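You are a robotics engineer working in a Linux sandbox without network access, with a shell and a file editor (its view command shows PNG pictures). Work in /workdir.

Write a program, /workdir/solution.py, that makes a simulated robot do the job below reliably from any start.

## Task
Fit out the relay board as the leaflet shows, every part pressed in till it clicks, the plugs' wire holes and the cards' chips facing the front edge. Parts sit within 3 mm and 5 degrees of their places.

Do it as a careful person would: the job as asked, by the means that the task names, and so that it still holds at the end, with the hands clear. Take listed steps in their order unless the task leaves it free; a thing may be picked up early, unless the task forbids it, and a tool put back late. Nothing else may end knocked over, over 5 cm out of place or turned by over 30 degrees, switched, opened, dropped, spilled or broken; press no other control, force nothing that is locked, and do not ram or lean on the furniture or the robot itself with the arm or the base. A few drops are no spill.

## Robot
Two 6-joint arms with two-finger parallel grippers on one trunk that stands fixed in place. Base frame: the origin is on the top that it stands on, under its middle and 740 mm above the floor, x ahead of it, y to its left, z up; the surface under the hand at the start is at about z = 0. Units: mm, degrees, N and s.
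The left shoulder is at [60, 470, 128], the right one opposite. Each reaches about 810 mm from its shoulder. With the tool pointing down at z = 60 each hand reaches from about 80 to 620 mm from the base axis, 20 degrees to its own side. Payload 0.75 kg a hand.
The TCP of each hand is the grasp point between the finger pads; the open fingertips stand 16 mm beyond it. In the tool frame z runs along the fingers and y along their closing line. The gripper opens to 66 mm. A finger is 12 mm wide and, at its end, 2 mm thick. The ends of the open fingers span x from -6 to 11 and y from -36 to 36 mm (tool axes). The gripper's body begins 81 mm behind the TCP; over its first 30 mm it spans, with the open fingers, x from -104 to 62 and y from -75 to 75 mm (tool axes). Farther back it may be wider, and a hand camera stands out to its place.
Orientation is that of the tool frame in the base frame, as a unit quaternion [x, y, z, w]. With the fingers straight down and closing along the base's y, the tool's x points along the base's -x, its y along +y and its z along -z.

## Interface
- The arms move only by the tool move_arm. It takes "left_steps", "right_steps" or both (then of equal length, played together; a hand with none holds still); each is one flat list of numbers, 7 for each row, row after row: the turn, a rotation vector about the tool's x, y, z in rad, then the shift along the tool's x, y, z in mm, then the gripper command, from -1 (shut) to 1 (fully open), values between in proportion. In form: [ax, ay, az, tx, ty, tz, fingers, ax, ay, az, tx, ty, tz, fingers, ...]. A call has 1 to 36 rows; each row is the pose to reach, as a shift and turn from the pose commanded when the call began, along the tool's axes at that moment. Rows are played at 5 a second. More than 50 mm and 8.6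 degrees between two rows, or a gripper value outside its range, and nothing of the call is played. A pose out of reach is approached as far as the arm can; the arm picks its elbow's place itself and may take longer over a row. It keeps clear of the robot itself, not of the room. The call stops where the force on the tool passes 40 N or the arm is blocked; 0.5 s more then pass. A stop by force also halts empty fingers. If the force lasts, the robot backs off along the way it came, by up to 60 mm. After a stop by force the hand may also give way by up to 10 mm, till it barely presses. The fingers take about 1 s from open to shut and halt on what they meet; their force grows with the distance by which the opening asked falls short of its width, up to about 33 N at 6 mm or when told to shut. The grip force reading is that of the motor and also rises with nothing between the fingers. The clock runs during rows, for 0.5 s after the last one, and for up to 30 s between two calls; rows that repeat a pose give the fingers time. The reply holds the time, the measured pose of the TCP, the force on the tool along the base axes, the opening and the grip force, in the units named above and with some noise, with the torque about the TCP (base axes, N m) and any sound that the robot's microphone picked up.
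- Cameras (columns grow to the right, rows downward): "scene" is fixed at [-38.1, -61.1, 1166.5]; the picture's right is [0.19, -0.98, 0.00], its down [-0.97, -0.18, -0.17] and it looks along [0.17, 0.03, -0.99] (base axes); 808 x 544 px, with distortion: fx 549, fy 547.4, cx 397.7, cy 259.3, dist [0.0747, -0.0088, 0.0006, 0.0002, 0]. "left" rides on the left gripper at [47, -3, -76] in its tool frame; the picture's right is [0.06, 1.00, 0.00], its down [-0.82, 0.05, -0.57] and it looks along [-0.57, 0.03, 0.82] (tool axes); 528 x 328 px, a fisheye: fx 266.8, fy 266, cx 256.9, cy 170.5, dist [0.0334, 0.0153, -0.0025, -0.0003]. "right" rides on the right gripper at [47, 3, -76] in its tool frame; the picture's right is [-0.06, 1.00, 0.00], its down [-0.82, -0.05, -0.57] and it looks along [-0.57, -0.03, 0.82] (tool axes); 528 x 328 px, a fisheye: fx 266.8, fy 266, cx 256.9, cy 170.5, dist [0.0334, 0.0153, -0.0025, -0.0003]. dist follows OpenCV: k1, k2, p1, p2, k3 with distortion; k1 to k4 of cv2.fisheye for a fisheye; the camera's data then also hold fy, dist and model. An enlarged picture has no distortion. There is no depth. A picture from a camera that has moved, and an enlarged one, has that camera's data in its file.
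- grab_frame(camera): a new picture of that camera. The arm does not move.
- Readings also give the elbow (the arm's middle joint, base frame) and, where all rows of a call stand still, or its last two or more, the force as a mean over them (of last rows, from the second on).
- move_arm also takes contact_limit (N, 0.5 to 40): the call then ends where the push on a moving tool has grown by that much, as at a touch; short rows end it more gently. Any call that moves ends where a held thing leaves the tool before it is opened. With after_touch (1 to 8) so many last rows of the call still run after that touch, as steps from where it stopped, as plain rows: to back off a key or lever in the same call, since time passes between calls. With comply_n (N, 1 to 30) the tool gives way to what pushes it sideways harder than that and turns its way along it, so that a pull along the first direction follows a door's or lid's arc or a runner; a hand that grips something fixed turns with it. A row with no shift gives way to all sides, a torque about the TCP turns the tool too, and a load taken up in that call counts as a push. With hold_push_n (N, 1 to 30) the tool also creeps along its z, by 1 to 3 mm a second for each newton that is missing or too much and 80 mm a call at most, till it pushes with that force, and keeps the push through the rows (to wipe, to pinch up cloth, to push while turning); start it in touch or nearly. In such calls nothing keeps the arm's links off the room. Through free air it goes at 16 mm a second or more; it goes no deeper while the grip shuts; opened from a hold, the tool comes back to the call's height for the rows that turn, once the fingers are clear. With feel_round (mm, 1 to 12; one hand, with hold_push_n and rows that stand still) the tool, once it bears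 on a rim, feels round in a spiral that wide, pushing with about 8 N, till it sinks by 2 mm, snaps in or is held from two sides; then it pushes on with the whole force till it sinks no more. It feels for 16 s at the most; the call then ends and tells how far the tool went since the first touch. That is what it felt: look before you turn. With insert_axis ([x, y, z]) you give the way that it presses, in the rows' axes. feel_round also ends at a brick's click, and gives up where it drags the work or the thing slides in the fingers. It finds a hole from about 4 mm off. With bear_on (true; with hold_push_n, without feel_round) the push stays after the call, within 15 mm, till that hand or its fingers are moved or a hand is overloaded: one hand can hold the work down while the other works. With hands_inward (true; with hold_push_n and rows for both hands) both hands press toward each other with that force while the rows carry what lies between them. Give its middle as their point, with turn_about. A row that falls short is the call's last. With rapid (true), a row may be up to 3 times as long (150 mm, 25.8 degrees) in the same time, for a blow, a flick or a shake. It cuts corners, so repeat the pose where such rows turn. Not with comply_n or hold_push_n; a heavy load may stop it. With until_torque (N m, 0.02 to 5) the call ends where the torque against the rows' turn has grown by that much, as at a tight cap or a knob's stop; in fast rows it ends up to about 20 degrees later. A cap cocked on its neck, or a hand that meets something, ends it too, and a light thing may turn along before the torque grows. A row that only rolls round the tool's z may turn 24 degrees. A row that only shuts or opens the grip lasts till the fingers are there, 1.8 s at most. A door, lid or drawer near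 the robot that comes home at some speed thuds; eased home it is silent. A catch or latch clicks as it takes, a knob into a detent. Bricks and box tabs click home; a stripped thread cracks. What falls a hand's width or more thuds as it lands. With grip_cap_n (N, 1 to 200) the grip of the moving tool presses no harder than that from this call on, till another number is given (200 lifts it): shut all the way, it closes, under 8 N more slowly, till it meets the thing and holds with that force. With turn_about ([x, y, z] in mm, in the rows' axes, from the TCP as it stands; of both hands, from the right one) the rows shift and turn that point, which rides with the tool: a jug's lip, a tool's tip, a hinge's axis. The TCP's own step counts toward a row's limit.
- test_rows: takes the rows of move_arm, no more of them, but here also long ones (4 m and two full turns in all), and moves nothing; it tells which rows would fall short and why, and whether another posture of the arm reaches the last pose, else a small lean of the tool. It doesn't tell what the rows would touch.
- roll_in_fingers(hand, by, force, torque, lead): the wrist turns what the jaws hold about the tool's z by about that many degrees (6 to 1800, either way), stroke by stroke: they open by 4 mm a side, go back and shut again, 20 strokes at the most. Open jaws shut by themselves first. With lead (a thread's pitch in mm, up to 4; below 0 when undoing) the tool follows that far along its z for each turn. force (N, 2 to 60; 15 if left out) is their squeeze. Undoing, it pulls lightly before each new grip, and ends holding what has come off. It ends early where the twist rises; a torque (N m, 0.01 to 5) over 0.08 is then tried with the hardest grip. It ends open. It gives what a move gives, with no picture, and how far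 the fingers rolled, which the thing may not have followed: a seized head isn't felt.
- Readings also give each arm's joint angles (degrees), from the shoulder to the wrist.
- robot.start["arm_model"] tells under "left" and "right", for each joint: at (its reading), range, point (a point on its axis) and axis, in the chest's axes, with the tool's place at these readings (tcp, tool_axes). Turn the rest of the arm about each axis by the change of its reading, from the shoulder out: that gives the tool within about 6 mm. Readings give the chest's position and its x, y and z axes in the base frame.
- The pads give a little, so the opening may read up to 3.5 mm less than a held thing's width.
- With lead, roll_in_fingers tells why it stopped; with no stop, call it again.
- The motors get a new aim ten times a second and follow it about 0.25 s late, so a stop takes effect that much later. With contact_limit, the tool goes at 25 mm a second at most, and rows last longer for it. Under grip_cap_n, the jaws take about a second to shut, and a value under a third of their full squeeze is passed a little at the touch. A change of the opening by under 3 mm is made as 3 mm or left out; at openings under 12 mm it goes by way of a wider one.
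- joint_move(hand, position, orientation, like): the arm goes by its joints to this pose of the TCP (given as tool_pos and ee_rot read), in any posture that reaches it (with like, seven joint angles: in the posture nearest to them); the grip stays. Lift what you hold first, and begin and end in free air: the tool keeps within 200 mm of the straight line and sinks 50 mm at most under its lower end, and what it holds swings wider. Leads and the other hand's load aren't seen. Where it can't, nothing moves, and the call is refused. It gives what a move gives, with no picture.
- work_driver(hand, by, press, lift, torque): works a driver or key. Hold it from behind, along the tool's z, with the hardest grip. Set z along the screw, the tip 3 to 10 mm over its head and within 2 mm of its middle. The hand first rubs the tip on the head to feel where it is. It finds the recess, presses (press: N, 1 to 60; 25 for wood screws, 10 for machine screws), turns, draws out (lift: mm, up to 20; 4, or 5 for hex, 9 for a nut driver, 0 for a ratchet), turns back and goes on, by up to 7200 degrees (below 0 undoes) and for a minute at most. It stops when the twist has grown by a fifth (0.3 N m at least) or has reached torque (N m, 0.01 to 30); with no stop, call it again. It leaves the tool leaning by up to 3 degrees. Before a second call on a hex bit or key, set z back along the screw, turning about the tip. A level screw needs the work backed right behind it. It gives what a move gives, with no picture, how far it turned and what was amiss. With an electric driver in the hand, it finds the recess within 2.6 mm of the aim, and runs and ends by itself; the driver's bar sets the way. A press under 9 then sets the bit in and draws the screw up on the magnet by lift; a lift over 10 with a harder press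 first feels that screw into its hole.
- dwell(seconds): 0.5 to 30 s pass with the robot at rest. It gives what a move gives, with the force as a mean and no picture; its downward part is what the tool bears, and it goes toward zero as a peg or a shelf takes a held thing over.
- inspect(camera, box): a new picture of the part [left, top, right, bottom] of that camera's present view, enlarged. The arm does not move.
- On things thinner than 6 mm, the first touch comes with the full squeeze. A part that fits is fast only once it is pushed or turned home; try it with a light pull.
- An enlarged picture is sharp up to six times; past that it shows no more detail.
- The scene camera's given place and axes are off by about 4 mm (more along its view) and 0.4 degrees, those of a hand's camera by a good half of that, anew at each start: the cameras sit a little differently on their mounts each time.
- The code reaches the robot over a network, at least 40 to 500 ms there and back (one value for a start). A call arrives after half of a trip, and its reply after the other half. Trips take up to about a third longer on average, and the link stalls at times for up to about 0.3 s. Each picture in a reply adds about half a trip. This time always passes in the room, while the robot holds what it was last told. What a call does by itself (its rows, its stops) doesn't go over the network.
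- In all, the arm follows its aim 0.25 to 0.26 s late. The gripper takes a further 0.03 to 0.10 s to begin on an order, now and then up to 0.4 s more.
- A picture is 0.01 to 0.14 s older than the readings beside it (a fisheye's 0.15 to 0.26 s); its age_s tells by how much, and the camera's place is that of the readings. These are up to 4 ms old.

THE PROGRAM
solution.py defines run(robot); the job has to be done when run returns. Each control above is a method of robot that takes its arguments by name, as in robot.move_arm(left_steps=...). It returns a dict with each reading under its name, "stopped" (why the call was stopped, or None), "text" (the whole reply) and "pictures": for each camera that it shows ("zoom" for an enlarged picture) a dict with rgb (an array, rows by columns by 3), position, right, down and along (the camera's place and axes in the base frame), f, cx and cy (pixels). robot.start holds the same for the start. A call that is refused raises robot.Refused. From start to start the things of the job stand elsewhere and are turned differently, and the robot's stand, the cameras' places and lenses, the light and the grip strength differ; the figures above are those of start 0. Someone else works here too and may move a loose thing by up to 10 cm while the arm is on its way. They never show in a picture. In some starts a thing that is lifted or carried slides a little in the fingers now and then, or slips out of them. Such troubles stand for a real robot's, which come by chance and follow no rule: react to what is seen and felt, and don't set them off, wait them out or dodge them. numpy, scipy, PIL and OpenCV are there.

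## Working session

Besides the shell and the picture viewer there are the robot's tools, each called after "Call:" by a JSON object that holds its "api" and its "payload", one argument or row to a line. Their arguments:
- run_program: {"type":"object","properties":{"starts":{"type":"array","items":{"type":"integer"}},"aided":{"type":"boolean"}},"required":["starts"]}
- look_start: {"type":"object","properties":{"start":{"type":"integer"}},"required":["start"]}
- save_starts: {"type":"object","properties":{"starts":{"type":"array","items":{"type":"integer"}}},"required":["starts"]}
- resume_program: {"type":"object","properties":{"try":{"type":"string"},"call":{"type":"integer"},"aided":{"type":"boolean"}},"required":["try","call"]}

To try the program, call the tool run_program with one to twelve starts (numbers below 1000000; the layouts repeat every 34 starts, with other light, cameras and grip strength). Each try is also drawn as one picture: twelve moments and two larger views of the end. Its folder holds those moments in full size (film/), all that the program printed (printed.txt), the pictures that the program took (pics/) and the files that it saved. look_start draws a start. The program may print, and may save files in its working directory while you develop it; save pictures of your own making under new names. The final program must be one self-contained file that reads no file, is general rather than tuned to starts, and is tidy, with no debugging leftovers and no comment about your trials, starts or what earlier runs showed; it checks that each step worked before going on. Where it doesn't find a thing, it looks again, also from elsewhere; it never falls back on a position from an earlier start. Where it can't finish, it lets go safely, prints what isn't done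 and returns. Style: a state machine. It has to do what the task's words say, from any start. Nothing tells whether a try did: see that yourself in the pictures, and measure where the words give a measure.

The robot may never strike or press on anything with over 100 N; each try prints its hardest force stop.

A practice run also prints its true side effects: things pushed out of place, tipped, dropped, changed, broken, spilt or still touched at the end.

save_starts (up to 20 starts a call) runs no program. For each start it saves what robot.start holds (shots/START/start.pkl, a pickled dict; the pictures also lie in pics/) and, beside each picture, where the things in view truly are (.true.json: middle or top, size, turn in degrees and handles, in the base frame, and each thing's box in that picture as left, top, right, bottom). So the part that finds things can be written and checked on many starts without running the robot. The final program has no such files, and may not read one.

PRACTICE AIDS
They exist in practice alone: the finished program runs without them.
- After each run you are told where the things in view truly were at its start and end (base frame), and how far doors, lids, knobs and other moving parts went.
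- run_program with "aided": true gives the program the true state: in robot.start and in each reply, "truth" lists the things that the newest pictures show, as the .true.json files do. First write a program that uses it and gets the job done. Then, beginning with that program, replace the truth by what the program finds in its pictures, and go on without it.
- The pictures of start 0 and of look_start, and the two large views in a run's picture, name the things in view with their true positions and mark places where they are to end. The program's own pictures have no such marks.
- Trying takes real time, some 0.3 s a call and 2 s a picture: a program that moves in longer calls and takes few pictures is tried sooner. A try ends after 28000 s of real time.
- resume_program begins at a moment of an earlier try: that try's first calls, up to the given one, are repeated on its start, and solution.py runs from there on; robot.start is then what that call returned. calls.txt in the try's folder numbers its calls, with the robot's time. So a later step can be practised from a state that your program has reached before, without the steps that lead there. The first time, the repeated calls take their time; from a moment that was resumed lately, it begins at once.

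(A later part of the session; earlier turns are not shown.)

```bash
cd /workdir; cat src/a_geometry.py src/b_pictures.py
```

```text
"""Fits out the relay board: heat sinks, converter, relays, cards, fuses and plugs.

Lengths are in mm and angles in degrees; a pose is a 4x4 matrix in the base frame.
"""
import collections
import functools
import itertools
import math
from dataclasses import dataclass, field, replace

import cv2
import numpy as np
from scipy.spatial.transform import Rotation

cv2.setNumThreads(1)


# ---------------------------------------------------------------- geometry

def shift(x=0.0, y=0.0, z=0.0):
    return np.array([[1.0, 0, 0, x], [0, 1, 0, y], [0, 0, 1, z], [0, 0, 0, 1]])


def turn_x(angle):
    c, s = math.cos(math.radians(angle)), math.sin(math.radians(angle))
    return np.array([[1, 0, 0, 0], [0, c, -s, 0], [0, s, c, 0], [0, 0, 0, 1]])


def turn_y(angle):
    c, s = math.cos(math.radians(angle)), math.sin(math.radians(angle))
    return np.array([[c, 0, s, 0], [0, 1, 0, 0], [-s, 0, c, 0], [0, 0, 0, 1]])


def turn_z(angle):
    c, s = math.cos(math.radians(angle)), math.sin(math.radians(angle))
    return np.array([[c, -s, 0, 0], [s, c, 0, 0], [0, 0, 1, 0], [0, 0, 0, 1]])


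def pose_of(position, rotation):
    pose = np.eye(4)
    pose[:3, :3], pose[:3, 3] = rotation, position
    return pose


def nudge(step):
    """The pose for six numbers: a shift and a rotation vector."""
    return pose_of(step[:3], cv2.Rodrigues(np.radians(np.asarray(step[3:6], float)))[0])


def step_of(pose):
    return np.r_[pose[:3, 3], Rotation.from_matrix(pose[:3, :3]).as_rotvec(degrees=True)]


def inverse(pose):
    back = pose[:3, :3].T
    return pose_of(-back @ pose[:3, 3], back)


def carry(pose, points):
    return np.asarray(points, float) @ pose[:3, :3].T + pose[:3, 3]


def heading(vector):
    return math.degrees(math.atan2(vector[1], vector[0]))


def gap(a, b):
    """The level distance between two poses."""
    return math.hypot(a[0, 3] - b[0, 3], a[1, 3] - b[1, 3])


def box(xs, ys, zs):
    """The corners of a box; a single number stands for that size about zero."""
    spans = [(-s / 2, s / 2) if np.isscalar(s) else s for s in (xs, ys, zs)]
    return np.array(list(itertools.product(*spans)), float)


def robust_fit(residuals, spread, noise, start=None, rounds=4):
    """Least squares that discounts outliers; spread is how far from zero each unknown may lie."""
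    spread = np.asarray(spread, float)
    x = np.zeros(len(spread)) if start is None else np.array(start, float)
    for _ in range(rounds):
        r = residuals(x)
        slopes = np.stack([residuals(x + d) - r for d in np.eye(len(x)) * 0.01], 1) / 0.01
        weighted = slopes.T / (noise ** 2 + r ** 2)
        x -= np.linalg.solve(weighted @ slopes + np.diag(spread ** -2), weighted @ r + x / spread ** 2)
    return x


DOWN = turn_y(180)
# ---------------------------------------------------------------- pictures

def tint(rgb):
    """Colour features in which shading counts for little: three of hue, one of brightness."""
    logs = np.log(np.asarray(rgb, np.float32) + 12)
    level = logs.mean(-1, keepdims=True)
    return np.concatenate([logs - level, 0.35 * level], -1)


def given_pose(picture):
    u, _, v = np.linalg.svd(np.array([picture["right"], picture["down"], picture["along"]], float).T)
    return pose_of(picture["position"], u @ v)


@dataclass
class Solid:
    """A convex body of one colour."""
    corners: np.ndarray
    colour: tuple


@dataclass
class Edges:
    """Points of a model, the pixels where they were found and the directions that count."""
    points: np.ndarray
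    pixels: np.ndarray
    normals: np.ndarray
    sought: int

    def misses(self, view, pose):
        return ((view.project(carry(pose, self.points)) - self.pixels) * self.normals).sum(1)


class View:
    """A picture and the pose of its camera."""

    def __init__(self, picture, pose, blinds=()):
        self.rgb = np.ascontiguousarray(picture["rgb"], np.uint8)
        self.pose = pose
        self.focal = np.array([picture["f"], picture.get("fy", picture["f"])], float)
        self.centre = np.array([picture["cx"], picture["cy"]], float)
        self.bend = picture.get("dist")
        self.fisheye = picture.get("model") == "fisheye"
        self.blind = np.zeros(self.rgb.shape[:2], np.uint8)
        for corners in blinds:
            self.paint(self.blind, corners, 1)

    def project(self, points):
        local = (points - self.pose[:3, 3]) @ self.pose[:3, :3]
        flat = local[..., :2] / np.maximum(local[..., 2:], 1.0)
        if self.bend is not None:
            radius = np.linalg.norm(flat, axis=-1, keepdims=True) + 1e-9
            r = np.arctan(radius) if self.fisheye else radius
            scale = 1 + self.bend[0] * r ** 2 + self.bend[1] * r ** 4
            if self.fisheye:
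                scale += self.bend[2] * r ** 6 + self.bend[3] * r ** 8
            flat = flat * r / radius * np.maximum(scale, 0.9)
        return flat * self.focal + self.centre

    def scale(self, point):
        """How many pixels a millimetre takes at this point."""
        return self.focal[0] / carry(inverse(self.pose), point)[2]

    def on_level(self, pixels, z):
        """Where the rays of an undistorted picture meet the height z."""
        flat = (np.asarray(pixels, float) - self.centre) / self.focal
        rays = np.concatenate([flat, np.ones_like(flat[..., :1])], -1) @ self.pose[:3, :3].T
        return self.pose[:3, 3] + rays * (z - self.pose[2, 3]) / np.minimum(rays[..., 2:], -0.05)

    def paint(self, canvas, corners, value):
        outline = cv2.convexHull(np.clip(self.project(corners) * 8, -3e4, 3e4).astype(np.int32))
        cv2.fillConvexPoly(canvas, outline, value, shift=3)

    def shows(self, points, border=4):
        """Which of the points lie in the picture and clear of the hand."""
        u, v = np.moveaxis(np.rint(self.project(points)).astype(int), -1, 0)
        height, width = self.blind.shape
        inside = (u >= border) & (u < width - border) & (v >= border) & (v < height - border)
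        return inside & (self.blind[v.clip(0, height - 1), u.clip(0, width - 1)] == 0)

    def resample(self, points):
        pixels = self.project(points).astype(np.float32)
        return cv2.remap(self.rgb, pixels, None, cv2.INTER_LINEAR, borderMode=cv2.BORDER_REPLICATE)

    def owners(self, solids, pose):
        """For each pixel the index of the solid in front, or -1."""
        canvas = np.full(self.blind.shape, -1, np.int16)
        eye = carry(inverse(pose), self.pose[:3, 3])
        away = [np.linalg.norm(eye - eye.clip(s.corners.min(0), s.corners.max(0))) for s in solids]
        for index in np.argsort(away)[::-1]:
            self.paint(canvas, carry(pose, solids[index].corners), int(index))
        return canvas

    def outline(self, solids, pose, spacing):
        """Points along the visible outlines of solids, with outward normals and colours."""
        points, normals, indices = [], [], []
        for index, solid in enumerate(solids):
            pixels = self.project(carry(pose, solid.corners))
            ring = cv2.convexHull(pixels.astype(np.float32), returnPoints=False).ravel()
            for a, b in zip(ring, np.roll(ring, -1)):
                along = pixels[b] - pixels[a]
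                count = min(int(np.linalg.norm(along) / spacing), 60)
                if count:
                    share = (np.arange(count)[:, None] + 1) / (count + 1)
                    points += list(solid.corners[a] + share * (solid.corners[b] - solid.corners[a]))
                    normals += [np.array([along[1], -along[0]]) / np.linalg.norm(along)] * count
                    indices += [index] * count
        points, normals, indices = np.reshape(points, (-1, 3)), np.reshape(normals, (-1, 2)), np.array(indices, int)
        seen = self.shows(carry(pose, points), 6)
        points, normals, indices = points[seen], normals[seen], indices[seen]
        pixels, owners = self.project(carry(pose, points)), self.owners(solids, pose)
        inner, outer = (owners[tuple(np.rint(pixels + k * normals).astype(int).T[::-1])] for k in (-2, 3))
        colours = np.array([solid.colour for solid in solids] + [(-1, -1, -1)])
        clear = (inner == indices) & (colours[outer] != colours[indices]).any(1)
        return points[clear], normals[clear], colours[indices[clear]]

    def across(self, pixels, normals, offsets):
        """The colours along short lines through pixels."""
        lines = pixels[:, None] + offsets[:, None] * normals[:, None]
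        sideways = (normals[:, ::-1] * [1, -1])[:, None]
        return np.mean([cv2.remap(self.rgb, (lines + k * sideways).astype(np.float32), None, cv2.INTER_LINEAR,
                                  borderMode=cv2.BORDER_REPLICATE) for k in (-2, -1, 0, 1, 2)], 0)

    def seek(self, points, normals, pose, reach, colours=None):
        """Looks up to reach pixels across a model's lines for where its colour ends, or for any change."""
        if not len(points):
            return Edges(points, normals, normals, 0)
        pixels = self.project(carry(pose, points))
        offsets = np.arange(-reach - 3, reach + 4)
        profile = self.across(pixels, normals, offsets)
        if colours is None:
            level = np.log(profile.mean(2) + 12)
            rise = np.minimum(np.abs(level[:, 4:] - level[:, :-4])[:, 1:-1], 1.0) ** 0.5 / 5
        else:
            unlike = np.linalg.norm(tint(profile) - tint(colours)[:, None], axis=2)
            rise = (unlike[:, 4:] - unlike[:, :-4])[:, 1:-1] / (1 + (unlike[:, 1:-5] / 0.45) ** 2)
        best = (rise * (1 - 0.3 * (offsets[3:-3] / reach) ** 2)).argmax(1)
        rows = np.arange(len(best))
        near = best[:, None] + np.arange(6)
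        change = (np.diff(profile, axis=1)[rows[:, None], near] ** 2).sum(2) + 1e-6
        found = (change * (offsets[near] + 0.5)).sum(1) / change.sum(1)
        good = rise[rows, best] > 0.04
        return Edges(points[good], (pixels + found[:, None] * normals)[good], normals[good], len(points))

    def find_edges(self, solids, pose, reach, only=None):
        points, normals, colours = self.outline(solids, pose, 6)
        wanted = slice(None) if only is None else (colours[:, None] == np.array(only)).all(2).any(1)
        return self.seek(points[wanted], normals[wanted], pose, reach, colours[wanted])

    def along(self, creases, pose):
        """Points a millimetre apart on the creases in sight, their normals, and which crease each is on."""
        eye = carry(inverse(pose), self.pose[:3, 3])
        points, ahead, indices = [np.zeros((0, 3))], [np.zeros((0, 3))], []
        for index, (a, b, normal) in enumerate(creases):
            if (eye - a) @ normal > 0.2 * np.linalg.norm(eye - a):
                count = max(int(np.linalg.norm(b - a)) - 1, 1)
                points.append(a + (np.arange(count)[:, None] + 1) / (count + 1) * (b - a))
                ahead.append(points[-1] + (b - a) / 100)
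                indices += [index] * count
        points, ahead = np.vstack(points), np.vstack(ahead)
        course = self.project(carry(pose, ahead)) - self.project(carry(pose, points))
        normals = course[:, ::-1] * [1, -1] / np.linalg.norm(course, axis=1, keepdims=True)
        seen = self.shows(carry(pose, points), 6)
        return points[seen], normals[seen], np.array(indices, int)[seen]


def fit_edges(view, find, move, spread, reaches):
    """Moves a model till its edges lie on the picture's; gives the pose and the share of them that fit."""
    x = np.zeros(len(spread))
    for reach in reaches:
        edges = find(move(x), reach)
        x = robust_fit(lambda x: edges.misses(view, move(x)), spread, 0.2 * reach, x, 3)
    return move(x), (np.abs(edges.misses(view, move(x))) < 1.5).sum() / max(edges.sought, 1)


def level_grid(xs, ys, z, cell):
    """Points of a level plane, x along the rows and y along the columns."""
    x, y = np.meshgrid(np.arange(*xs, cell), np.arange(*ys, cell), indexing="ij")
    return np.dstack([x, y, np.full(x.shape, z)]).astype(np.float32)
```

```bash
cd /workdir; cat src/c_board.py src/d_arm.py
```

```text
# ---------------------------------------------------------------- the board
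# Its frame lies in the middle of its top face, x toward the rear edge and y to the left.

BOARD_TOP = 24.0
HOLDER = (box(222, 336, (-BOARD_TOP, -17)), box(202, 326, (-BOARD_TOP, 4)),
          box(211, (146, 164), (-BOARD_TOP, 4)), box(211, (-164, -146), (-BOARD_TOP, 4)))
BENCH_BOUNDS = (box((425, 600), 1800, (0, 900)), box(1000, (770, 1000), (0, 900)), box(1000, (-1000, -770), (0, 900)))
WORK_AREA = (360, 635)
COLUMNS = (115.0, 60.0, 5.0, -50.0)

ORANGE, BLUE, PINK, RED = (195, 95, 35), (45, 85, 190), (215, 115, 160), (190, 45, 40)
YELLOW, GREEN, MINT = (205, 175, 35), (45, 150, 70), (75, 165, 105)
BLACK, GREY, SILVER, CREAM = (20, 20, 20), (62, 62, 64), (140, 142, 140), (190, 188, 165)
LACQUER, TABLE = (42, 88, 52), (145, 143, 128)


@dataclass
class Socket:
    """A place on the board, what it takes, and the outer size of its housing."""
    name: str
    takes: str
    x: float
    y: float
    size: tuple
    colour: tuple
    floor: float = 1.5

    def seat(self):
        """The pose, on the board, of a part that is home."""
        return shift(self.x, self.y, self.floor)

    def housing(self):
        depth, width, height = self.size
        return Solid(box(depth, width, (0, height)) + [self.x, self.y, 0], self.colour)


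SOCKETS = (
    Socket("Q1", "heat sink", 75.5, 110.0, (4.5, 16.0, 24.0), BLACK),
    Socket("Q2", "heat sink", 75.5, 55.0, (4.5, 16.0, 24.0), BLACK),
    Socket("DC-DC", "converter", 75.5, -26.0, (30.9, 56.5, 8.5), BLACK),
    Socket("K2", "orange relay", 25.0, COLUMNS[1], (27.2, 33.7, 10.0), GREY),
    Socket("K3", "orange relay", 25.0, COLUMNS[2], (27.2, 33.7, 10.0), GREY),
    Socket("K1", "blue relay", 25.0, COLUMNS[0], (27.2, 33.7, 10.0), GREY),
    Socket("K4", "blue relay", 25.0, COLUMNS[3], (27.2, 33.7, 10.0), GREY),
    Socket("CONTROL", "control card", 56.0, -109.0, (17.7, 47.7, 10.0), CREAM),
    Socket("NETWORK", "network card", -19.0, -109.0, (17.7, 37.7, 10.0), CREAM),
    Socket("F1", "pink fuse", -25.0, COLUMNS[0], (18.7, 21.7, 11.0), BLACK),
    Socket("F2", "green fuse", -25.0, COLUMNS[1], (18.7, 21.7, 11.0), BLACK),
    Socket("F3", "red fuse", -25.0, COLUMNS[2], (18.7, 21.7, 11.0), BLACK),
    Socket("F4", "yellow fuse", -25.0, COLUMNS[3], (18.7, 21.7, 11.0), BLACK),
    Socket("X1", "three-way plug", -75.0, COLUMNS[0], (17.7, 28.6, 10.0), MINT),
    Socket("X2", "five-way plug", -75.0, COLUMNS[1], (17.7, 43.8, 10.0), MINT),
    Socket("X3", "two-way plug", -75.0, COLUMNS[2], (17.7, 20.95, 10.0), MINT),
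    Socket("X4", "four-way plug", -75.0, COLUMNS[3], (17.7, 36.2, 10.0), MINT),
)
MARKS = [Solid(box(5.25, 12.3, (0, 0)) + [x, y + 8.0, 0], colour)
         for x, colours in ((6.5, (BLUE, ORANGE, ORANGE, BLUE)), (-39.5, (PINK, GREEN, RED, YELLOW)))
         for y, colour in zip(COLUMNS, colours)]
LANDMARKS = [socket.housing() for socket in SOCKETS] + MARKS
BRIGHT = [solid.colour for solid in LANDMARKS if max(solid.colour) > 100]


def find_board(view):
    """A first guess of the board's pose from one picture, and how well it matches."""
    cell = 3.0
    grid = level_grid((0, 620), (-450, 450), BOARD_TOP + 4, cell)
    seen = tint(cv2.GaussianBlur(view.resample(grid), (0, 0), 0.8))
    seen[~view.shows(grid)] = tint(TABLE)
    plate = [Solid(box(200, 296, (0, 0)), LACQUER)]
    best = (None, -1.0)
    for yaw in range(-30, 31, 3):
        model = np.full((100, 124, 3), TABLE, np.uint8)
        for solid in plate + LANDMARKS:
            corners = carry(turn_z(yaw), solid.corners)[:, 1::-1] / cell + [62, 50]
            cv2.fillConvexPoly(model, cv2.convexHull((corners * 8).astype(np.int32)), solid.colour, shift=3)
        scores = cv2.matchTemplate(seen, tint(cv2.GaussianBlur(model, (0, 0), 1.0)), cv2.TM_CCOEFF_NORMED)
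        _, score, _, (column, row) = cv2.minMaxLoc(scores)
        if score > best[1]:
            best = (shift(*grid[row + 50, column + 62, :2], BOARD_TOP) @ turn_z(yaw), score)
    return best


def match_landmarks(view, board, reach):
    """Finds each socket and colour mark up to reach pixels from where it should be."""
    colours = np.array([solid.colour for solid in LANDMARKS] + [LACQUER], np.uint8)
    model = tint(cv2.GaussianBlur(colours[view.owners(LANDMARKS, board)], (0, 0), 1.5))
    seen = tint(cv2.copyMakeBorder(cv2.GaussianBlur(view.rgb, (0, 0), 1.5), *[reach] * 4, cv2.BORDER_REPLICATE))
    points, pixels = [], []
    for solid in LANDMARKS:
        corners = carry(board, solid.corners)
        if view.shows(corners, 9).all():
            outline = view.project(corners)
            (u0, v0), (u1, v1) = outline.min(0).astype(int) - 7, outline.max(0).astype(int) + 8
            window = seen[v0:v1 + 2 * reach, u0:u1 + 2 * reach]
            _, score, _, at = cv2.minMaxLoc(cv2.matchTemplate(window, model[v0:v1, u0:u1], cv2.TM_CCOEFF_NORMED))
            if score > 0.4:
                points += [solid.corners.mean(0)] * 2
                pixels += [view.project(corners.mean(0)) + at - reach] * 2
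    normals = np.tile(np.eye(2), (len(points) // 2, 1))
    return Edges(np.reshape(points, (-1, 3)), np.reshape(pixels, (-1, 2)), normals, len(points))


def measure_board(view, guess):
    """The edges of the landmarks in a picture of the bare board, or None where they do not fit."""
    board = guess
    for reach in (36, 14):
        found = match_landmarks(view, board, reach)
        if found.sought < 10:
            return None
        board = board @ nudge(robust_fit(lambda x: found.misses(view, board @ nudge(x)),
                                         (15, 15, 10, 3, 3, 3), reach / 8, rounds=6))
    board, _ = fit_edges(view, lambda pose, reach: view.find_edges(LANDMARKS, pose, reach),
                         lambda x: board @ nudge(x), (5, 5, 5, 3, 3, 3), (6, 3))
    edges = view.find_edges(LANDMARKS, board, 3, only=BRIGHT)
    board = board @ nudge(robust_fit(lambda x: edges.misses(view, board @ nudge(x)), (5, 5, 5, 3, 3, 3), 0.4))
    fitting = (np.abs(edges.misses(view, board)) < 0.8).sum()
    return edges if fitting > max(40, 0.6 * edges.sought) else None
# ---------------------------------------------------------------- the arms

UPPER_ARM, FOREARM, HAND_LENGTH = (59.55, 0.0, 300.0), 300.0, 199.8
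JOINT_RANGE = np.array([(-150, 150), (-100, 66), (14, 172), (-125, 125), (14, 121), (-170, 170)], float)
FULL_OPENING = 66.0
FINGERTIP = np.array([3.0, 0.0, 16.1])
HAND_BODY = (box((-104, -35), 50, (-135, -81)), box((30, 62), 32, (-105, -72)),
             box(50, 150, (-110, -62)), box(84, 90, (-235, -105)))
ERROR_SPREAD = (1, 1, 1, 3, 3, 3) + (2, 2, 3, 0.3, 0.3, 0.3) + (1, 1, 3, 0.2, 0.2, 0.2)
TIP_SHAPE = np.array([(-1.6, -0.1, 16.1), (8.4, -0.1, 16.1), (-1.6, 2.2, 16.1), (8.4, 2.2, 16.1),
                      (-7.8, 0.6, -13.9), (14.6, 0.6, -13.9), (-7.8, 14.2, -13.9), (14.6, 14.2, -13.9)])


def fingers(opening, margin=0.0, heights=(0, 30, 60, 85), across=(-1, 1), through=(0, 1)):
    """Points round each of the two fingers in the tool frame, margin wider than they are."""
    one = FINGERTIP + np.array([(a * (5.6 + 0.33 * h + margin), opening / 2 + b * (2.0 + 0.42 * h + margin), -h)
                                for h in heights for a in across for b in through])
    return [one, one * [1, -1, 1]]


class Stopped(Exception):
    """A move ended early or could not be made."""


class Arm:
    """One arm, steered by its joint readings.

    errors holds the joints' zero errors, the camera mount's and the shoulder's. Each joint rests short of
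    its command by a sag and, against the way it last moved, by friction; both are learnt as it goes."""

    def __init__(self, robot, name):
        self.robot, self.name = robot, name
        self.side = 1 if name == "left" else -1
        self.shoulder = shift(60, 470 * self.side, 128)
        self.errors, self.unstand = np.zeros(len(ERROR_SPREAD)), np.eye(4)
        self.take(robot.start)
        self.mount = inverse(self.read_pose) @ given_pose(robot.start["pictures"][name])
        self.lens = View(robot.start["pictures"][name], np.eye(4))
        self.command, self.aim, self.drag = self.read_pose, self.joints, np.zeros(6)
        self.lags = np.array([(0, 0.2), (-0.4, 0.7), (0, 0.33), (0, 0.28), (0, 0.25), (0, 0.2)])
        self.doubts = np.tile(np.diag([0.1, 0.01]), (6, 1, 1))
        self.opening = FULL_OPENING

    def take(self, reply):
        self.reply = reply
        rotation = Rotation.from_quat(reply[self.name + "_ee_rot"]).as_matrix()
        self.read_pose = pose_of(reply[self.name + "_tool_pos"], rotation)
        self.joints = self.joints_for(self.read_pose)
        self.width = float(reply[self.name + "_width"])
        self.push = float(reply[self.name + "_contact_force"][2])

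    def forward(self, q):
        return (self.shoulder @ turn_z(q[0]) @ turn_y(q[1]) @ shift(*UPPER_ARM) @ turn_y(q[2] - 90)
                @ shift(FOREARM) @ turn_x(q[3]) @ turn_y(q[4]) @ turn_x(q[5]) @ shift(HAND_LENGTH) @ turn_y(90))

    def joints_for(self, pose):
        x, y, z = pose[:3, 3] - HAND_LENGTH * pose[:3, 2] - self.shoulder[:3, 3]
        upper, crank = math.hypot(*UPPER_ARM), math.atan2(UPPER_ARM[0], UPPER_ARM[2])
        cosine = (x * x + y * y + z * z - upper ** 2 - FOREARM ** 2) / (2 * upper * FOREARM)
        bend = math.acos(max(-1.0, min(1.0, cosine)))
        lean = math.atan2(math.hypot(x, y), z) - math.atan2(FOREARM * math.sin(bend), upper + FOREARM * math.cos(bend))
        waist, shoulder, elbow = np.degrees([math.atan2(y, x), lean - crank, bend + crank])
        w = turn_y(90 - shoulder - elbow) @ turn_z(-waist) @ pose @ turn_y(-90)
        wrist = math.atan2(w[1, 0], -w[2, 0]), math.acos(max(-1.0, min(1.0, w[0, 0]))), math.atan2(w[0, 1], w[0, 2])
        return np.r_[waist, shoulder, elbow, np.degrees(wrist)]

    def stand(self, errors):
        """What the shoulder's error does to a pose."""
        return self.shoulder @ nudge(errors[12:]) @ inverse(self.shoulder)

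    def true_pose(self, q, errors=None):
        errors = self.errors if errors is None else errors
        return self.stand(errors) @ self.forward(q + errors[:6])

    def camera_pose(self, q, errors=None):
        errors = self.errors if errors is None else errors
        return self.true_pose(q, errors) @ self.mount @ nudge(errors[6:12])

    @property
    def pose(self):
        return self.true_pose(self.joints)

    def solve(self, pose, spare=2.0):
        """The joint readings at which the tool truly has this pose, or None with less than spare to their ends."""
        q = self.joints_for(self.unstand @ pose) - self.errors[:6]
        return q if ((q > JOINT_RANGE[:, 0] + spare) & (q < JOINT_RANGE[:, 1] - spare)).all() else None

    def lag_factors(self):
        """What each joint's sag and friction count for at present; the shoulder's grow with its load."""
        factors = np.c_[np.ones(6), self.drag]
        factors[1] *= gap(self.forward(self.aim), self.shoulder) / 500
        return factors

    def learn(self):
        """Corrects the lags by where the arm has come to rest in free air."""
        for joint, factors in enumerate(self.lag_factors()):
            doubt = self.doubts[joint] + np.diag([0.003, 0.0005])
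            gain = doubt @ factors / (factors @ doubt @ factors + 0.001 + 0.1 * (1 - abs(self.drag[joint])))
            self.lags[joint] += gain * np.clip(self.aim[joint] - self.joints[joint], -1, 1)
            self.doubts[joint] = doubt - np.outer(gain, factors @ doubt)
        self.lags = self.lags.clip((-2, 0.05), (2, 1.2))

    def play(self, path, opening=None, **options):
        """Runs through joint readings, one row each; gives the replies' text."""
        self.opening = self.opening if opening is None else min(opening, FULL_OPENING)
        grip = 2 * self.opening / FULL_OPENING - 1
        commands = []
        for q in path:
            self.drag = np.clip(self.drag + (q - self.aim) / 0.15, -1, 1)
            self.doubts[:, 0, 0] += 0.001 * np.abs(q - self.aim).max()
            self.aim = q
            last = commands[-1] if commands else self.command
            step = step_of(inverse(last) @ self.forward(q + (self.lags * self.lag_factors()).sum(1)))
            count = int(max(np.linalg.norm(step[:3]) / 49, np.linalg.norm(step[3:]) / 8.5)) + 1
            commands += [last @ nudge(step * (k + 1) / count) for k in range(count)]
        heard = ""
        for first in range(0, len(commands), 36):
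            batch = commands[first:first + 36]
            steps = [step_of(inverse(self.command) @ command) for command in batch]
            rows = [float(v) for step in steps for v in (*np.radians(step[3:]), *step[:3], grip)]
            self.take(self.robot.move_arm(**{self.name + "_steps": rows}, **options))
            self.command = batch[-1]
            heard += self.reply["text"]
            if self.reply["stopped"]:
                self.command, self.aim, self.drag = self.read_pose, self.joints, np.zeros(6)
                raise Stopped(self.reply["stopped"])
        return heard

    def glide(self, path, opening=None):
        """Runs a path through free air, eases out at its end and lets the arm come to rest."""
        before, end = ([self.aim] + path)[-2:]
        self.play(path[:-1] + [end + share * (before - end) for share in (0.45, 0.17, 0.04, 0, 0, 0)], opening)
        self.learn()

    def straight(self, pose, pace=40.0):
        """The path straight to a pose, at pace mm a row."""
        end = self.solve(pose, 0)
        path = None if end is None else self.line(self.aim, end, pace)
        if path is None:
            raise Stopped("out of reach")
        return path

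    def bear_down(self, force, feel=None):
        """Pushes straight down with this force, feeling round for a hole first if told to; gives the reply's text."""
        options = {"hold_push_n": force, "insert_axis": [float(v) for v in -self.pose[2, :3]]}
        if feel is not None:
            options["feel_round"] = feel
        rows = [0.0] * 6 + [2 * self.opening / FULL_OPENING - 1]
        self.take(self.robot.move_arm(**{self.name + "_steps": rows * 10}, **options))
        self.command, self.aim, self.drag = self.read_pose, self.joints, np.zeros(6)
        return self.reply["text"]

    def anchor(self):
        """Gives the arm its command outright, so that later steps start from a known one."""
        command = self.forward(self.aim + (self.lags * self.lag_factors()).sum(1))
        self.take(self.robot.joint_move(hand=self.name, position=command[:3, 3].tolist(),
                                        orientation=Rotation.from_matrix(command[:3, :3]).as_quat().tolist(),
                                        like=list(self.reply[self.name + "_joint angles"])))
        self.command = command

    def line(self, start, end, pace=40.0):
        """Joint readings along the straight way between two of them, or None if it leaves the arm's reach."""
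        a, b = self.true_pose(start), self.true_pose(end)
        swing = np.linalg.norm(step_of(inverse(a) @ b)[3:])
        swing = max(swing, abs(end[5] - start[5] - end[0] + start[0]))
        count = int(max(np.linalg.norm(b[:3, 3] - a[:3, 3]) / pace, swing / 7.0)) + 1
        path = []
        for share in np.arange(1, count) / count:
            pose = self.true_pose(start + share * (end - start))
            pose[:3, 3] = a[:3, 3] + share * (b[:3, 3] - a[:3, 3])
            path.append(self.solve(pose, 1))
        if any(q is None for q in path):
            return None
        path.append(end)
        return path if np.abs(np.diff([start] + path, axis=0)).max() < 30 else None

    def raised(self, q, height, reach=(0, 1000)):
        """The posture with the tool at least this high, drawn in or out as far as that needs."""
        pose = self.true_pose(q)
        outward = (pose - self.shoulder)[:2, 3]
        radius = np.linalg.norm(outward)
        wanted = float(np.clip(radius, *reach))
        if pose[2, 3] >= height and wanted == radius:
            return q
        for change in (0, -10, 10, -25, 25, -50, 50, -90):
            moved = outward * ((wanted + change) / radius - 1)
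            found = self.solve(shift(*moved, max(height - pose[2, 3], 0)) @ pose)
            if found is not None:
                return found
        return None

    def look_at(self, corners, border=6):
        """An enlarged picture of these points."""
        self.lens.pose = self.camera_pose(self.joints)
        pixels = self.lens.project(corners)
        return self.look((pixels.min(0) + pixels.max(0)) / 2, max(np.ptp(pixels, axis=0).max() / 2 + border, 44))

    def look(self, middle=None, half=None):
        """A picture of the hand camera at rest: all of it, or the square of this half size about a pixel."""
        for _ in range(3):
            if middle is None:
                picture = self.robot.grab_frame(camera=self.name)["pictures"][self.name]
            else:
                half = int(min(half, 163))
                u, v = np.clip(middle, half, (527 - half, 327 - half)).astype(int)
                square = [int(u - half), int(v - half), int(u + half), int(v + half)]
                picture = self.robot.inspect(camera=self.name, box=square)["pictures"]["zoom"]
            lens = given_pose(picture)
            before, self.joints = self.forward(self.joints), self.joints_for(lens @ inverse(self.mount))
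            if np.linalg.norm((self.forward(self.joints) - before)[:3, 3]) < 0.6:
                break
        tool = self.pose
        blinds = [carry(tool @ shift(z=1), finger) for finger in fingers(self.width - 1, 1.0)]
        view = View(picture, self.camera_pose(self.joints), blinds)
        view.joints, view.tool = self.joints, tool
        return view


def facing(point, yaw, tilt, back=0.0):
    """The tool pose that points at a place from back mm away; a tilt below zero lowers the camera's side."""
    return shift(*point) @ turn_z(yaw) @ turn_y(tilt) @ DOWN @ shift(z=-back)


def measure_fingertips(view, opening):
    """The edges of both fingertips, in the tool frame, or None where they do not fit."""
    one = TIP_SHAPE + [0, opening / 2, 0]
    tips = [Solid(one, BLACK), Solid(one * [1, -1, 1], BLACK)]
    view.blind[:] = 0

    def find(pose, reach):
        points, normals, colours = view.outline(tips, pose, 6)
        low = points[:, 2] > -8
        return view.seek(points[low], normals[low], pose, reach, colours[low])

    pose, fit = fit_edges(view, find, lambda x: view.tool @ shift(*x), (3, 3, 4), (24, 14, 8, 4, 3))
    note('tips', fit, step_of(inverse(view.tool) @ pose))
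    return find(pose, 3) if fit > 0.6 else None


def calibrate(arms, board, sights):
    """Fits the arms' errors and the board's pose to the pictures of the board and of the fingertips."""
    count = len(ERROR_SPREAD)

    def unpack(x):
        return (shift(x[0], x[1], BOARD_TOP) @ turn_z(x[2]),
                {arm: x[3 + i * count:3 + (i + 1) * count] for i, arm in enumerate(arms)})

    def misses(x):
        pose, errors = unpack(x)
        for arm, view, _, _ in sights:
            view.pose = arm.camera_pose(view.joints, errors[arm])
        return np.concatenate([edges.misses(view, arm.true_pose(view.joints, errors[arm]) if on_hand else pose)
                               for arm, view, edges, on_hand in sights])

    x = np.r_[board[:2, 3], heading(board[:, 0]), np.concatenate([arm.errors for arm in arms])]
    for noise in (10.0, 1.5):
        x = robust_fit(misses, (1e4, 1e4, 1e3) + ERROR_SPREAD * len(arms), noise, x, 2)
    board, errors = unpack(x)
    for arm in arms:
        arm.errors, arm.unstand = errors[arm], inverse(arm.stand(errors[arm]))
    return board, float(np.median(np.abs(misses(x))))
```

```bash
cd /workdir; cat src/e_parts.py
```

```text
# ---------------------------------------------------------------- the parts
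# A part's frame lies in the middle of its foot, z toward its top, x toward its back, y along its width.

PLAIN, DARK = 0, 1
HUES = {PINK: (-60, 14), RED: (14, 42), ORANGE: (42, 72), YELLOW: (72, 105), GREEN: (140, 215), BLUE: (215, 290)}
SHADE = {colour: index + 2 for index, colour in enumerate(HUES)}
SHADE.update({MINT: SHADE[GREEN], BLACK: DARK, SILVER: PLAIN})
UP, FRONT = np.array([0.0, 0, 1]), np.array([-1.0, 0, 0])


def shades(rgb, detail=1):
    """Sorts pixels into plain, dark and the six hues, with the table as the measure of light and cast.

    Paler spots up to detail pixels wide count as plain."""
    plain = (np.linalg.norm((tint(rgb) - tint(TABLE))[..., :3], axis=-1) < 0.2) & (rgb.min(-1) > 60)
    table = np.median(rgb[plain], axis=0) if plain.mean() > 0.05 else np.array(TABLE)
    red, green, blue = np.moveaxis(np.log(rgb * ((143, 141, 134) / table).astype(np.float32) + 12), -1, 0)
    a, b = (red - green) / math.sqrt(2), (red + green - 2 * blue) / math.sqrt(6)
    hue = (np.degrees(np.arctan2(b, a)) + 60) % 360 - 60
    result = ((red + green + blue) / 3 < math.log(56)).astype(np.uint8)
    chroma = np.hypot(a, b)
    vivid = chroma > np.maximum(0.65 * cv2.morphologyEx(chroma, cv2.MORPH_CLOSE, np.ones((detail, detail))), 0.19)
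    for colour, (low, high) in HUES.items():
        result[vivid & (hue >= low) & (hue < high)] = SHADE[colour]
    return result


@dataclass
class Decal:
    """A patch on a face in which the given share of pixels has not the body's colour."""
    corners: np.ndarray
    normal: np.ndarray
    share: float


def rim(corners, normal):
    """The four creases round a flat rectangle: two ends and the normal of its face each."""
    ring = np.unique(corners, axis=0)[[0, 1, 3, 2]]
    return [(a, b, normal) for a, b in zip(ring, np.roll(ring, -1, 0))]


def block(depth, width, height):
    """A box with a chamfer round its foot."""
    return np.vstack([box(depth - 2, width - 2, (0, 0))[::2], box(depth, width, (1, height))])


@dataclass(eq=False)
class Kind:
    """A sort of part; bite is how far the fingers reach down it, lean how far it tips over to lie."""
    name: str
    solids: list
    bite: float
    decals: list = field(default_factory=list)
    creases: list = field(default_factory=list)
    keyed: bool = False
    lean: float = 90.0
    grips: tuple = (0, 1, 2)

    def __post_init__(self):
        self.corners = np.vstack([solid.corners for solid in self.solids])
        self.size = np.ptp(self.corners, axis=0)
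        self.middle = UP * self.size[2] / 2
        self.shade = SHADE[self.solids[0].colour]
        self.body = np.vstack([solid.corners for solid in self.solids if solid.corners[:, 2].max() > self.middle[2]])
        turns = [np.eye(4), turn_y(self.lean), turn_y(-self.lean)]
        if self.lean == 90:
            turns = turns[:2] + [turn_x(90), turn_x(180), turns[2], turn_x(-90)]
        self.rests = [self.grounded(turn @ shift(*-self.middle)) for turn in turns]
        self.distinct_rests = self.rests if self.keyed else self.rests[:4]

    def grounded(self, pose):
        return shift(z=-carry(pose, self.corners)[:, 2].min()) @ pose

    def edges(self, view, pose, reach):
        if self.shade == PLAIN:
            return view.seek(*view.along(self.creases, pose)[:2], pose, reach)
        return view.find_edges(self.solids, pose, reach)


def relay(name, colour):
    return Kind(name, [Solid(block(21.5, 28.1, 34.1), colour)], 17, [Decal(box(13, 21, (34, 34)), UP, 0.35)])


def fuse(name, colour):
    solids = [Solid(block(13.1, 16.1, 25.4), colour), Solid(box(10.8, 13.8, (25.4, 26.6)), colour)]
    return Kind(name, solids, 13, [Decal(box(6, 10.5, (26.6, 26.6)), UP, 0.85)])


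def plug(name, ways):
    width, places = 7.62 * ways, (np.arange(ways) - (ways - 1) / 2) * 7.62
    disc = np.array([(2.5 * math.cos(a), 2.5 * math.sin(a), 25) for a in np.radians(np.arange(0, 360, 30))])
    screws = [Decal(disc + [1.9, y, 0], UP, 0.9) for y in places]
    holes = [Decal(box((-9, -9), 5.2, (11.2, 19)) + [0, y, 0], FRONT, 0.9) for y in places]
    solids = [Solid(box(17.7, width - 0.3, (9.5, 25)), MINT), Solid(block(12.1, width + 0.1, 9.5), MINT)]
    return Kind(name, solids, 12, screws + holes, keyed=True)


def card(name, colour, plug_width):
    solids = [Solid(box(1.55, 47.8, (11.1, 46)), colour), Solid(block(12, plug_width, 11.1), BLACK)]
    chips = [Decal(box((-1, -1), ys, zs), FRONT, share) for ys, zs, share in (
        ((-4, 21), (14, 42), 0.25), ((-20, -7), (26.3, 40.3), 0.92), ((-19, -7.7), (14.5, 20), 0.9))]
    return Kind(name, solids, 20, chips, keyed=True, lean=96.3, grips=(1,))


def heat_sink():
    """Its slot runs right through and widens to a funnel at the foot."""
    fins = [box(24, 1.3, (0, 34)) + [0, y, 0] for y in np.linspace(-14.35, 14.35, 7)]
    solids = [Solid(corners, BLACK) for corners in [box(11.6, 22.6, (0, 34)), box(2, 28, (0, 34))] + fins]
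    creases = [crease for fin in fins for side in (-1, 1)
               for crease in rim(fin[fin[:, 0] == 12 * side], -side * FRONT)[::2]]
    mouths = rim(box(5.5, 16.8, (34, 34)), UP) + rim(box(8, 19.2, (0, 0)), -UP)
    return Kind("heat sink", solids, 18, creases=creases + mouths * 2)


def converter():
    body = box(25.4, 50.8, (0, 19))
    creases = rim(box(17, 36, (19, 19)), UP) + rim(body[body[:, 2] > 0], UP)
    for axis, side in itertools.product((0, 1), (-1, 1)):
        creases += rim(body[body[:, axis] * side > 0], np.eye(3)[axis] * side)
    return Kind("converter", [Solid(body, SILVER)], 8.5, creases=creases)


KINDS = {kind.name: kind for kind in (
    heat_sink(), converter(), relay("orange relay", ORANGE), relay("blue relay", BLUE),
    card("control card", GREEN, 42), card("network card", BLUE, 32),
    fuse("pink fuse", PINK), fuse("green fuse", GREEN), fuse("red fuse", RED), fuse("yellow fuse", YELLOW),
    plug("two-way plug", 2), plug("three-way plug", 3), plug("four-way plug", 4), plug("five-way plug", 5))}
LETTERING = (11.8, 28.3)


@dataclass(eq=False)
class Part:
    """A part and its pose; score, cover and fit tell how well a picture bears that out."""
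    kind: Kind
    pose: np.ndarray
    score: float = 0.0
    cover: float = 0.0
    fit: float = 0.0
    fresh: bool = False
    doubted: bool = False

    @property
    def corners(self):
        return carry(self.pose, self.kind.corners)

    @property
    def middle(self):
        return carry(self.pose, self.kind.middle)

    @property
    def upright(self):
        return self.pose[2, 2] > 0.95

    def like(self, other):
        """Whether both are the same part, lying the same way."""
        agree = np.diag(self.pose[:3, :3].T @ other.pose[:3, :3])
        return self.kind is other.kind and agree[2] > 0.9 and (agree[1] if self.kind.keyed else abs(agree[1])) > 0.9


def lettering(rgb, scale, depth=0.5):
    """Where a picture with this many pixels to a millimetre shows fine dark print."""
    level = np.log(cv2.GaussianBlur(rgb.max(-1), (0, 0), 0.15 * scale).astype(np.float32) + 12)
    size = int(3 * scale) | 1
    return cv2.morphologyEx(level, cv2.MORPH_BLACKHAT, np.ones((size, size), np.uint8)) > depth


def patches(mask, join):
    """The pixels of each patch of a mask; those less than join pixels apart count as one."""
    count, index = cv2.connectedComponents(cv2.dilate(mask.astype(np.uint8), np.ones((join, join), np.uint8)))
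    pixels, owners = np.argwhere(mask), index[mask > 0]
    return [pixels[owners == i] for i in range(1, count)]


class Reader:
    """Tells which part a close picture shows near a place, and how it lies."""
    COARSE = 3
    RAYS = np.array([(math.cos(a), math.sin(a)) for a in np.radians(np.arange(0, 360, 10))])
    SPINS = np.array([turn_z(yaw) for yaw in range(0, 360, 4)])

    def __init__(self, view, place):
        self.view, self.place = view, place
        self.scale = view.scale(place)
        self.clear = view.blind[1::self.COARSE, 1::self.COARSE] == 0
        coarse = cv2.resize(view.rgb, self.clear.shape[::-1], interpolation=cv2.INTER_AREA)
        self.shades = shades(coarse, int(7 * self.scale / self.COARSE) | 1)

    def blobs(self):
        """The shade and the pixels of each patch of colour, nearest to the place first."""
        aim, scale = self.view.project(self.place), self.scale / self.COARSE
        found = []
        for shade in np.unique(self.shades[self.shades > PLAIN]):
            mask = ((self.shades == shade) & self.clear).astype(np.uint8)
            mask = cv2.morphologyEx(mask, cv2.MORPH_OPEN, np.ones((2, 2), np.uint8), anchor=(0, 0))
            found += [(shade, (pixels[:, ::-1] + 1.5) * self.COARSE - 0.5) for pixels in patches(mask, 5)
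                      if len(pixels) > 25 * scale ** 2]
        return sorted(found, key=lambda blob: np.linalg.norm(blob[1] - aim, axis=1).min())

    def guesses(self, kind, shade, pixels):
        """Ways for a part to lie so that its solids of this shade fill the hull of these pixels."""
        corners = np.vstack([solid.corners for solid in kind.solids if SHADE[solid.colour] == shade])
        reach = (pixels @ self.RAYS.T).max(0)
        for rest in kind.distinct_rests:
            points = np.einsum("nij,kj->nki", self.SPINS[:, :3, :3], carry(rest, corners))
            level = points[0, :, 2].mean()
            wanted = self.view.on_level(reach @ self.RAYS / 18, level)
            places = np.tile(wanted * [1, 1, 0], (len(points), 1))
            for _ in range(3):
                model = (self.view.project(points + places[:, None]) @ self.RAYS.T).max(1)
                places += wanted - self.view.on_level(model @ self.RAYS / 18, level)
            miss = np.abs(model - reach).mean(1) / self.scale
            for i in np.flatnonzero((miss <= np.roll(miss, 1)) & (miss < np.roll(miss, -1))):
                yield miss[i], Part(kind, shift(*places[i]) @ self.SPINS[i] @ rest)

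    def converters(self):
        """A converter under each patch of print that has the size of its lettering."""
        kind = KINDS["converter"]
        for pixels in patches(lettering(self.view.rgb, self.scale) & (self.view.blind == 0), int(4 * self.scale)):
            points = self.view.on_level(pixels[:, ::-1], kind.size[2])[:, :2].astype(np.float32)
            (x, y), size, yaw = cv2.minAreaRect(points)
            if np.abs(np.sort(size) - LETTERING).max() < 2.0:
                yield Part(kind, shift(x, y) @ turn_z(yaw + 90 * (size[0] > size[1])))

    def settle(self, part, reaches=(2.0, 0.8, 0.4)):
        """Shifts and turns the part on the table till its edges fit; reaches are in mm."""
        middle, start = part.middle, part.pose
        part.pose, part.fit = fit_edges(
            self.view, lambda pose, reach: part.kind.edges(self.view, pose, reach),
            lambda x: shift(*(middle + [x[0], x[1], 0])) @ turn_z(x[2]) @ shift(*-middle) @ start,
            (6, 6, 12), [max(int(r * self.scale), 3) for r in reaches])

    def contrasts(self, creases, pose, span=0.5):
        """The step of brightness across each of the creases in sight."""
        points, normals, indices = self.view.along(creases, pose)
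        if not len(points):
            return np.zeros(0)
        offsets = np.array([-span, span]) * self.scale
        level = np.log(self.view.across(self.view.project(carry(pose, points)), normals, offsets).mean(2) + 8)
        return np.array([abs(np.median(np.diff(level[indices == i]))) for i in np.unique(indices)])

    def weigh(self, part):
        """Scores the part by the area of the picture that speaks for it, less what speaks against it."""
        view, kind = self.view, part.kind
        creases = np.minimum(self.contrasts(kind.creases, part.pose) / 0.25, 1)
        if kind.shade == PLAIN:
            part.cover, part.score = 1.0, 1000 + 50 * creases.sum()
            return
        owners = view.owners(kind.solids, part.pose)
        foreign = np.full(owners.shape, 0.04, np.float32)
        eye = carry(inverse(part.pose), view.pose[:3, 3])
        for decal in kind.decals:
            if (eye - decal.corners[0]) @ decal.normal > 0:
                view.paint(foreign, carry(part.pose, decal.corners), decal.share)
        owners, foreign = (a[1::self.COARSE, 1::self.COARSE] for a in (owners, foreign))
        inside = (owners >= 0) & self.clear
        seen, foreign = self.shades[inside], foreign[inside]
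        matches = seen == np.array([SHADE[solid.colour] for solid in kind.solids])[owners[inside]]
        odds = np.where(matches, (1 - foreign) / 0.04, foreign / np.where(seen == DARK, 0.08, 0.9))
        part.score = np.log(odds).sum() * (self.COARSE / self.scale) ** 2 / 3.2
        part.score += 15 * (creases - 0.4).sum() + 60 * part.fit
        part.cover = matches[foreign < 0.1].sum() / max((foreign < 0.1).sum(), 1)

    def read(self, kinds, seeds=()):
        """All likely readings of the picture, the best first."""
        guesses = list(self.converters()) if KINDS["converter"] in kinds else []
        for shade, pixels in self.blobs()[:2]:
            found = [guess for kind in kinds if shade in [SHADE[solid.colour] for solid in kind.solids]
                     for guess in self.guesses(kind, shade, pixels)]
            guesses += [part for miss, part in sorted(found, key=lambda guess: guess[0])[:16] if miss < 4]
        guesses = [part for part in guesses if np.linalg.norm((part.middle - self.place)[:2]) < 25]
        for part in guesses:
            self.weigh(part)
        guesses = sorted(guesses, key=lambda part: -part.score)[:8] + [Part(part.kind, part.pose) for part in seeds]
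        for part in guesses:
            self.settle(part)
            self.weigh(part)
        return sorted(guesses, key=lambda part: -part.score)


def rate(readings):
    """How far the best of these readings can be trusted: 1 or more is sure."""
    if not readings:
        return 0.0
    best = readings[0]
    margin = best.score - next((other.score for other in readings if not other.like(best)), 0)
    quality = min(best.fit / 0.6, (best.cover - 0.5) / 0.25, 1)
    return max(quality, 0) * min(0.5 + margin / 56, 1)


def squeezed(kind, hold):
    """A hold once the pads have squared and centred the part."""
    axis = np.abs(hold[:3, 1]).argmax()
    wanted = np.eye(3)[axis] * np.sign(hold[axis, 1])
    result = nudge(np.r_[0, 0, 0, np.degrees(np.cross(hold[:3, 1], wanted))])
    result = shift(*kind.middle) @ result @ shift(*-kind.middle) @ hold
    result[axis, 3] = (kind.body[:, axis].min() + kind.body[:, axis].max()) / 2
    return result


def measure_hold(view, kind, hold):
    """The hold that a picture of the part in the fingers shows, and the share of its edges that fit."""
    pads = shift(*FINGERTIP * [1, 1, 0.6])
    scale = view.scale(view.tool[:3, 3])
    pose, fit = fit_edges(view, lambda pose, reach: kind.edges(view, pose, reach),
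                          lambda x: view.tool @ pads @ nudge(x) @ inverse(hold @ pads), (1.5, 0.4, 0.7, 0.5, 3, 0.7),
                          [max(int(reach * scale), 3) for reach in (2.0, 1.0, 0.5, 0.3)])
    return inverse(pose) @ view.tool, fit
```

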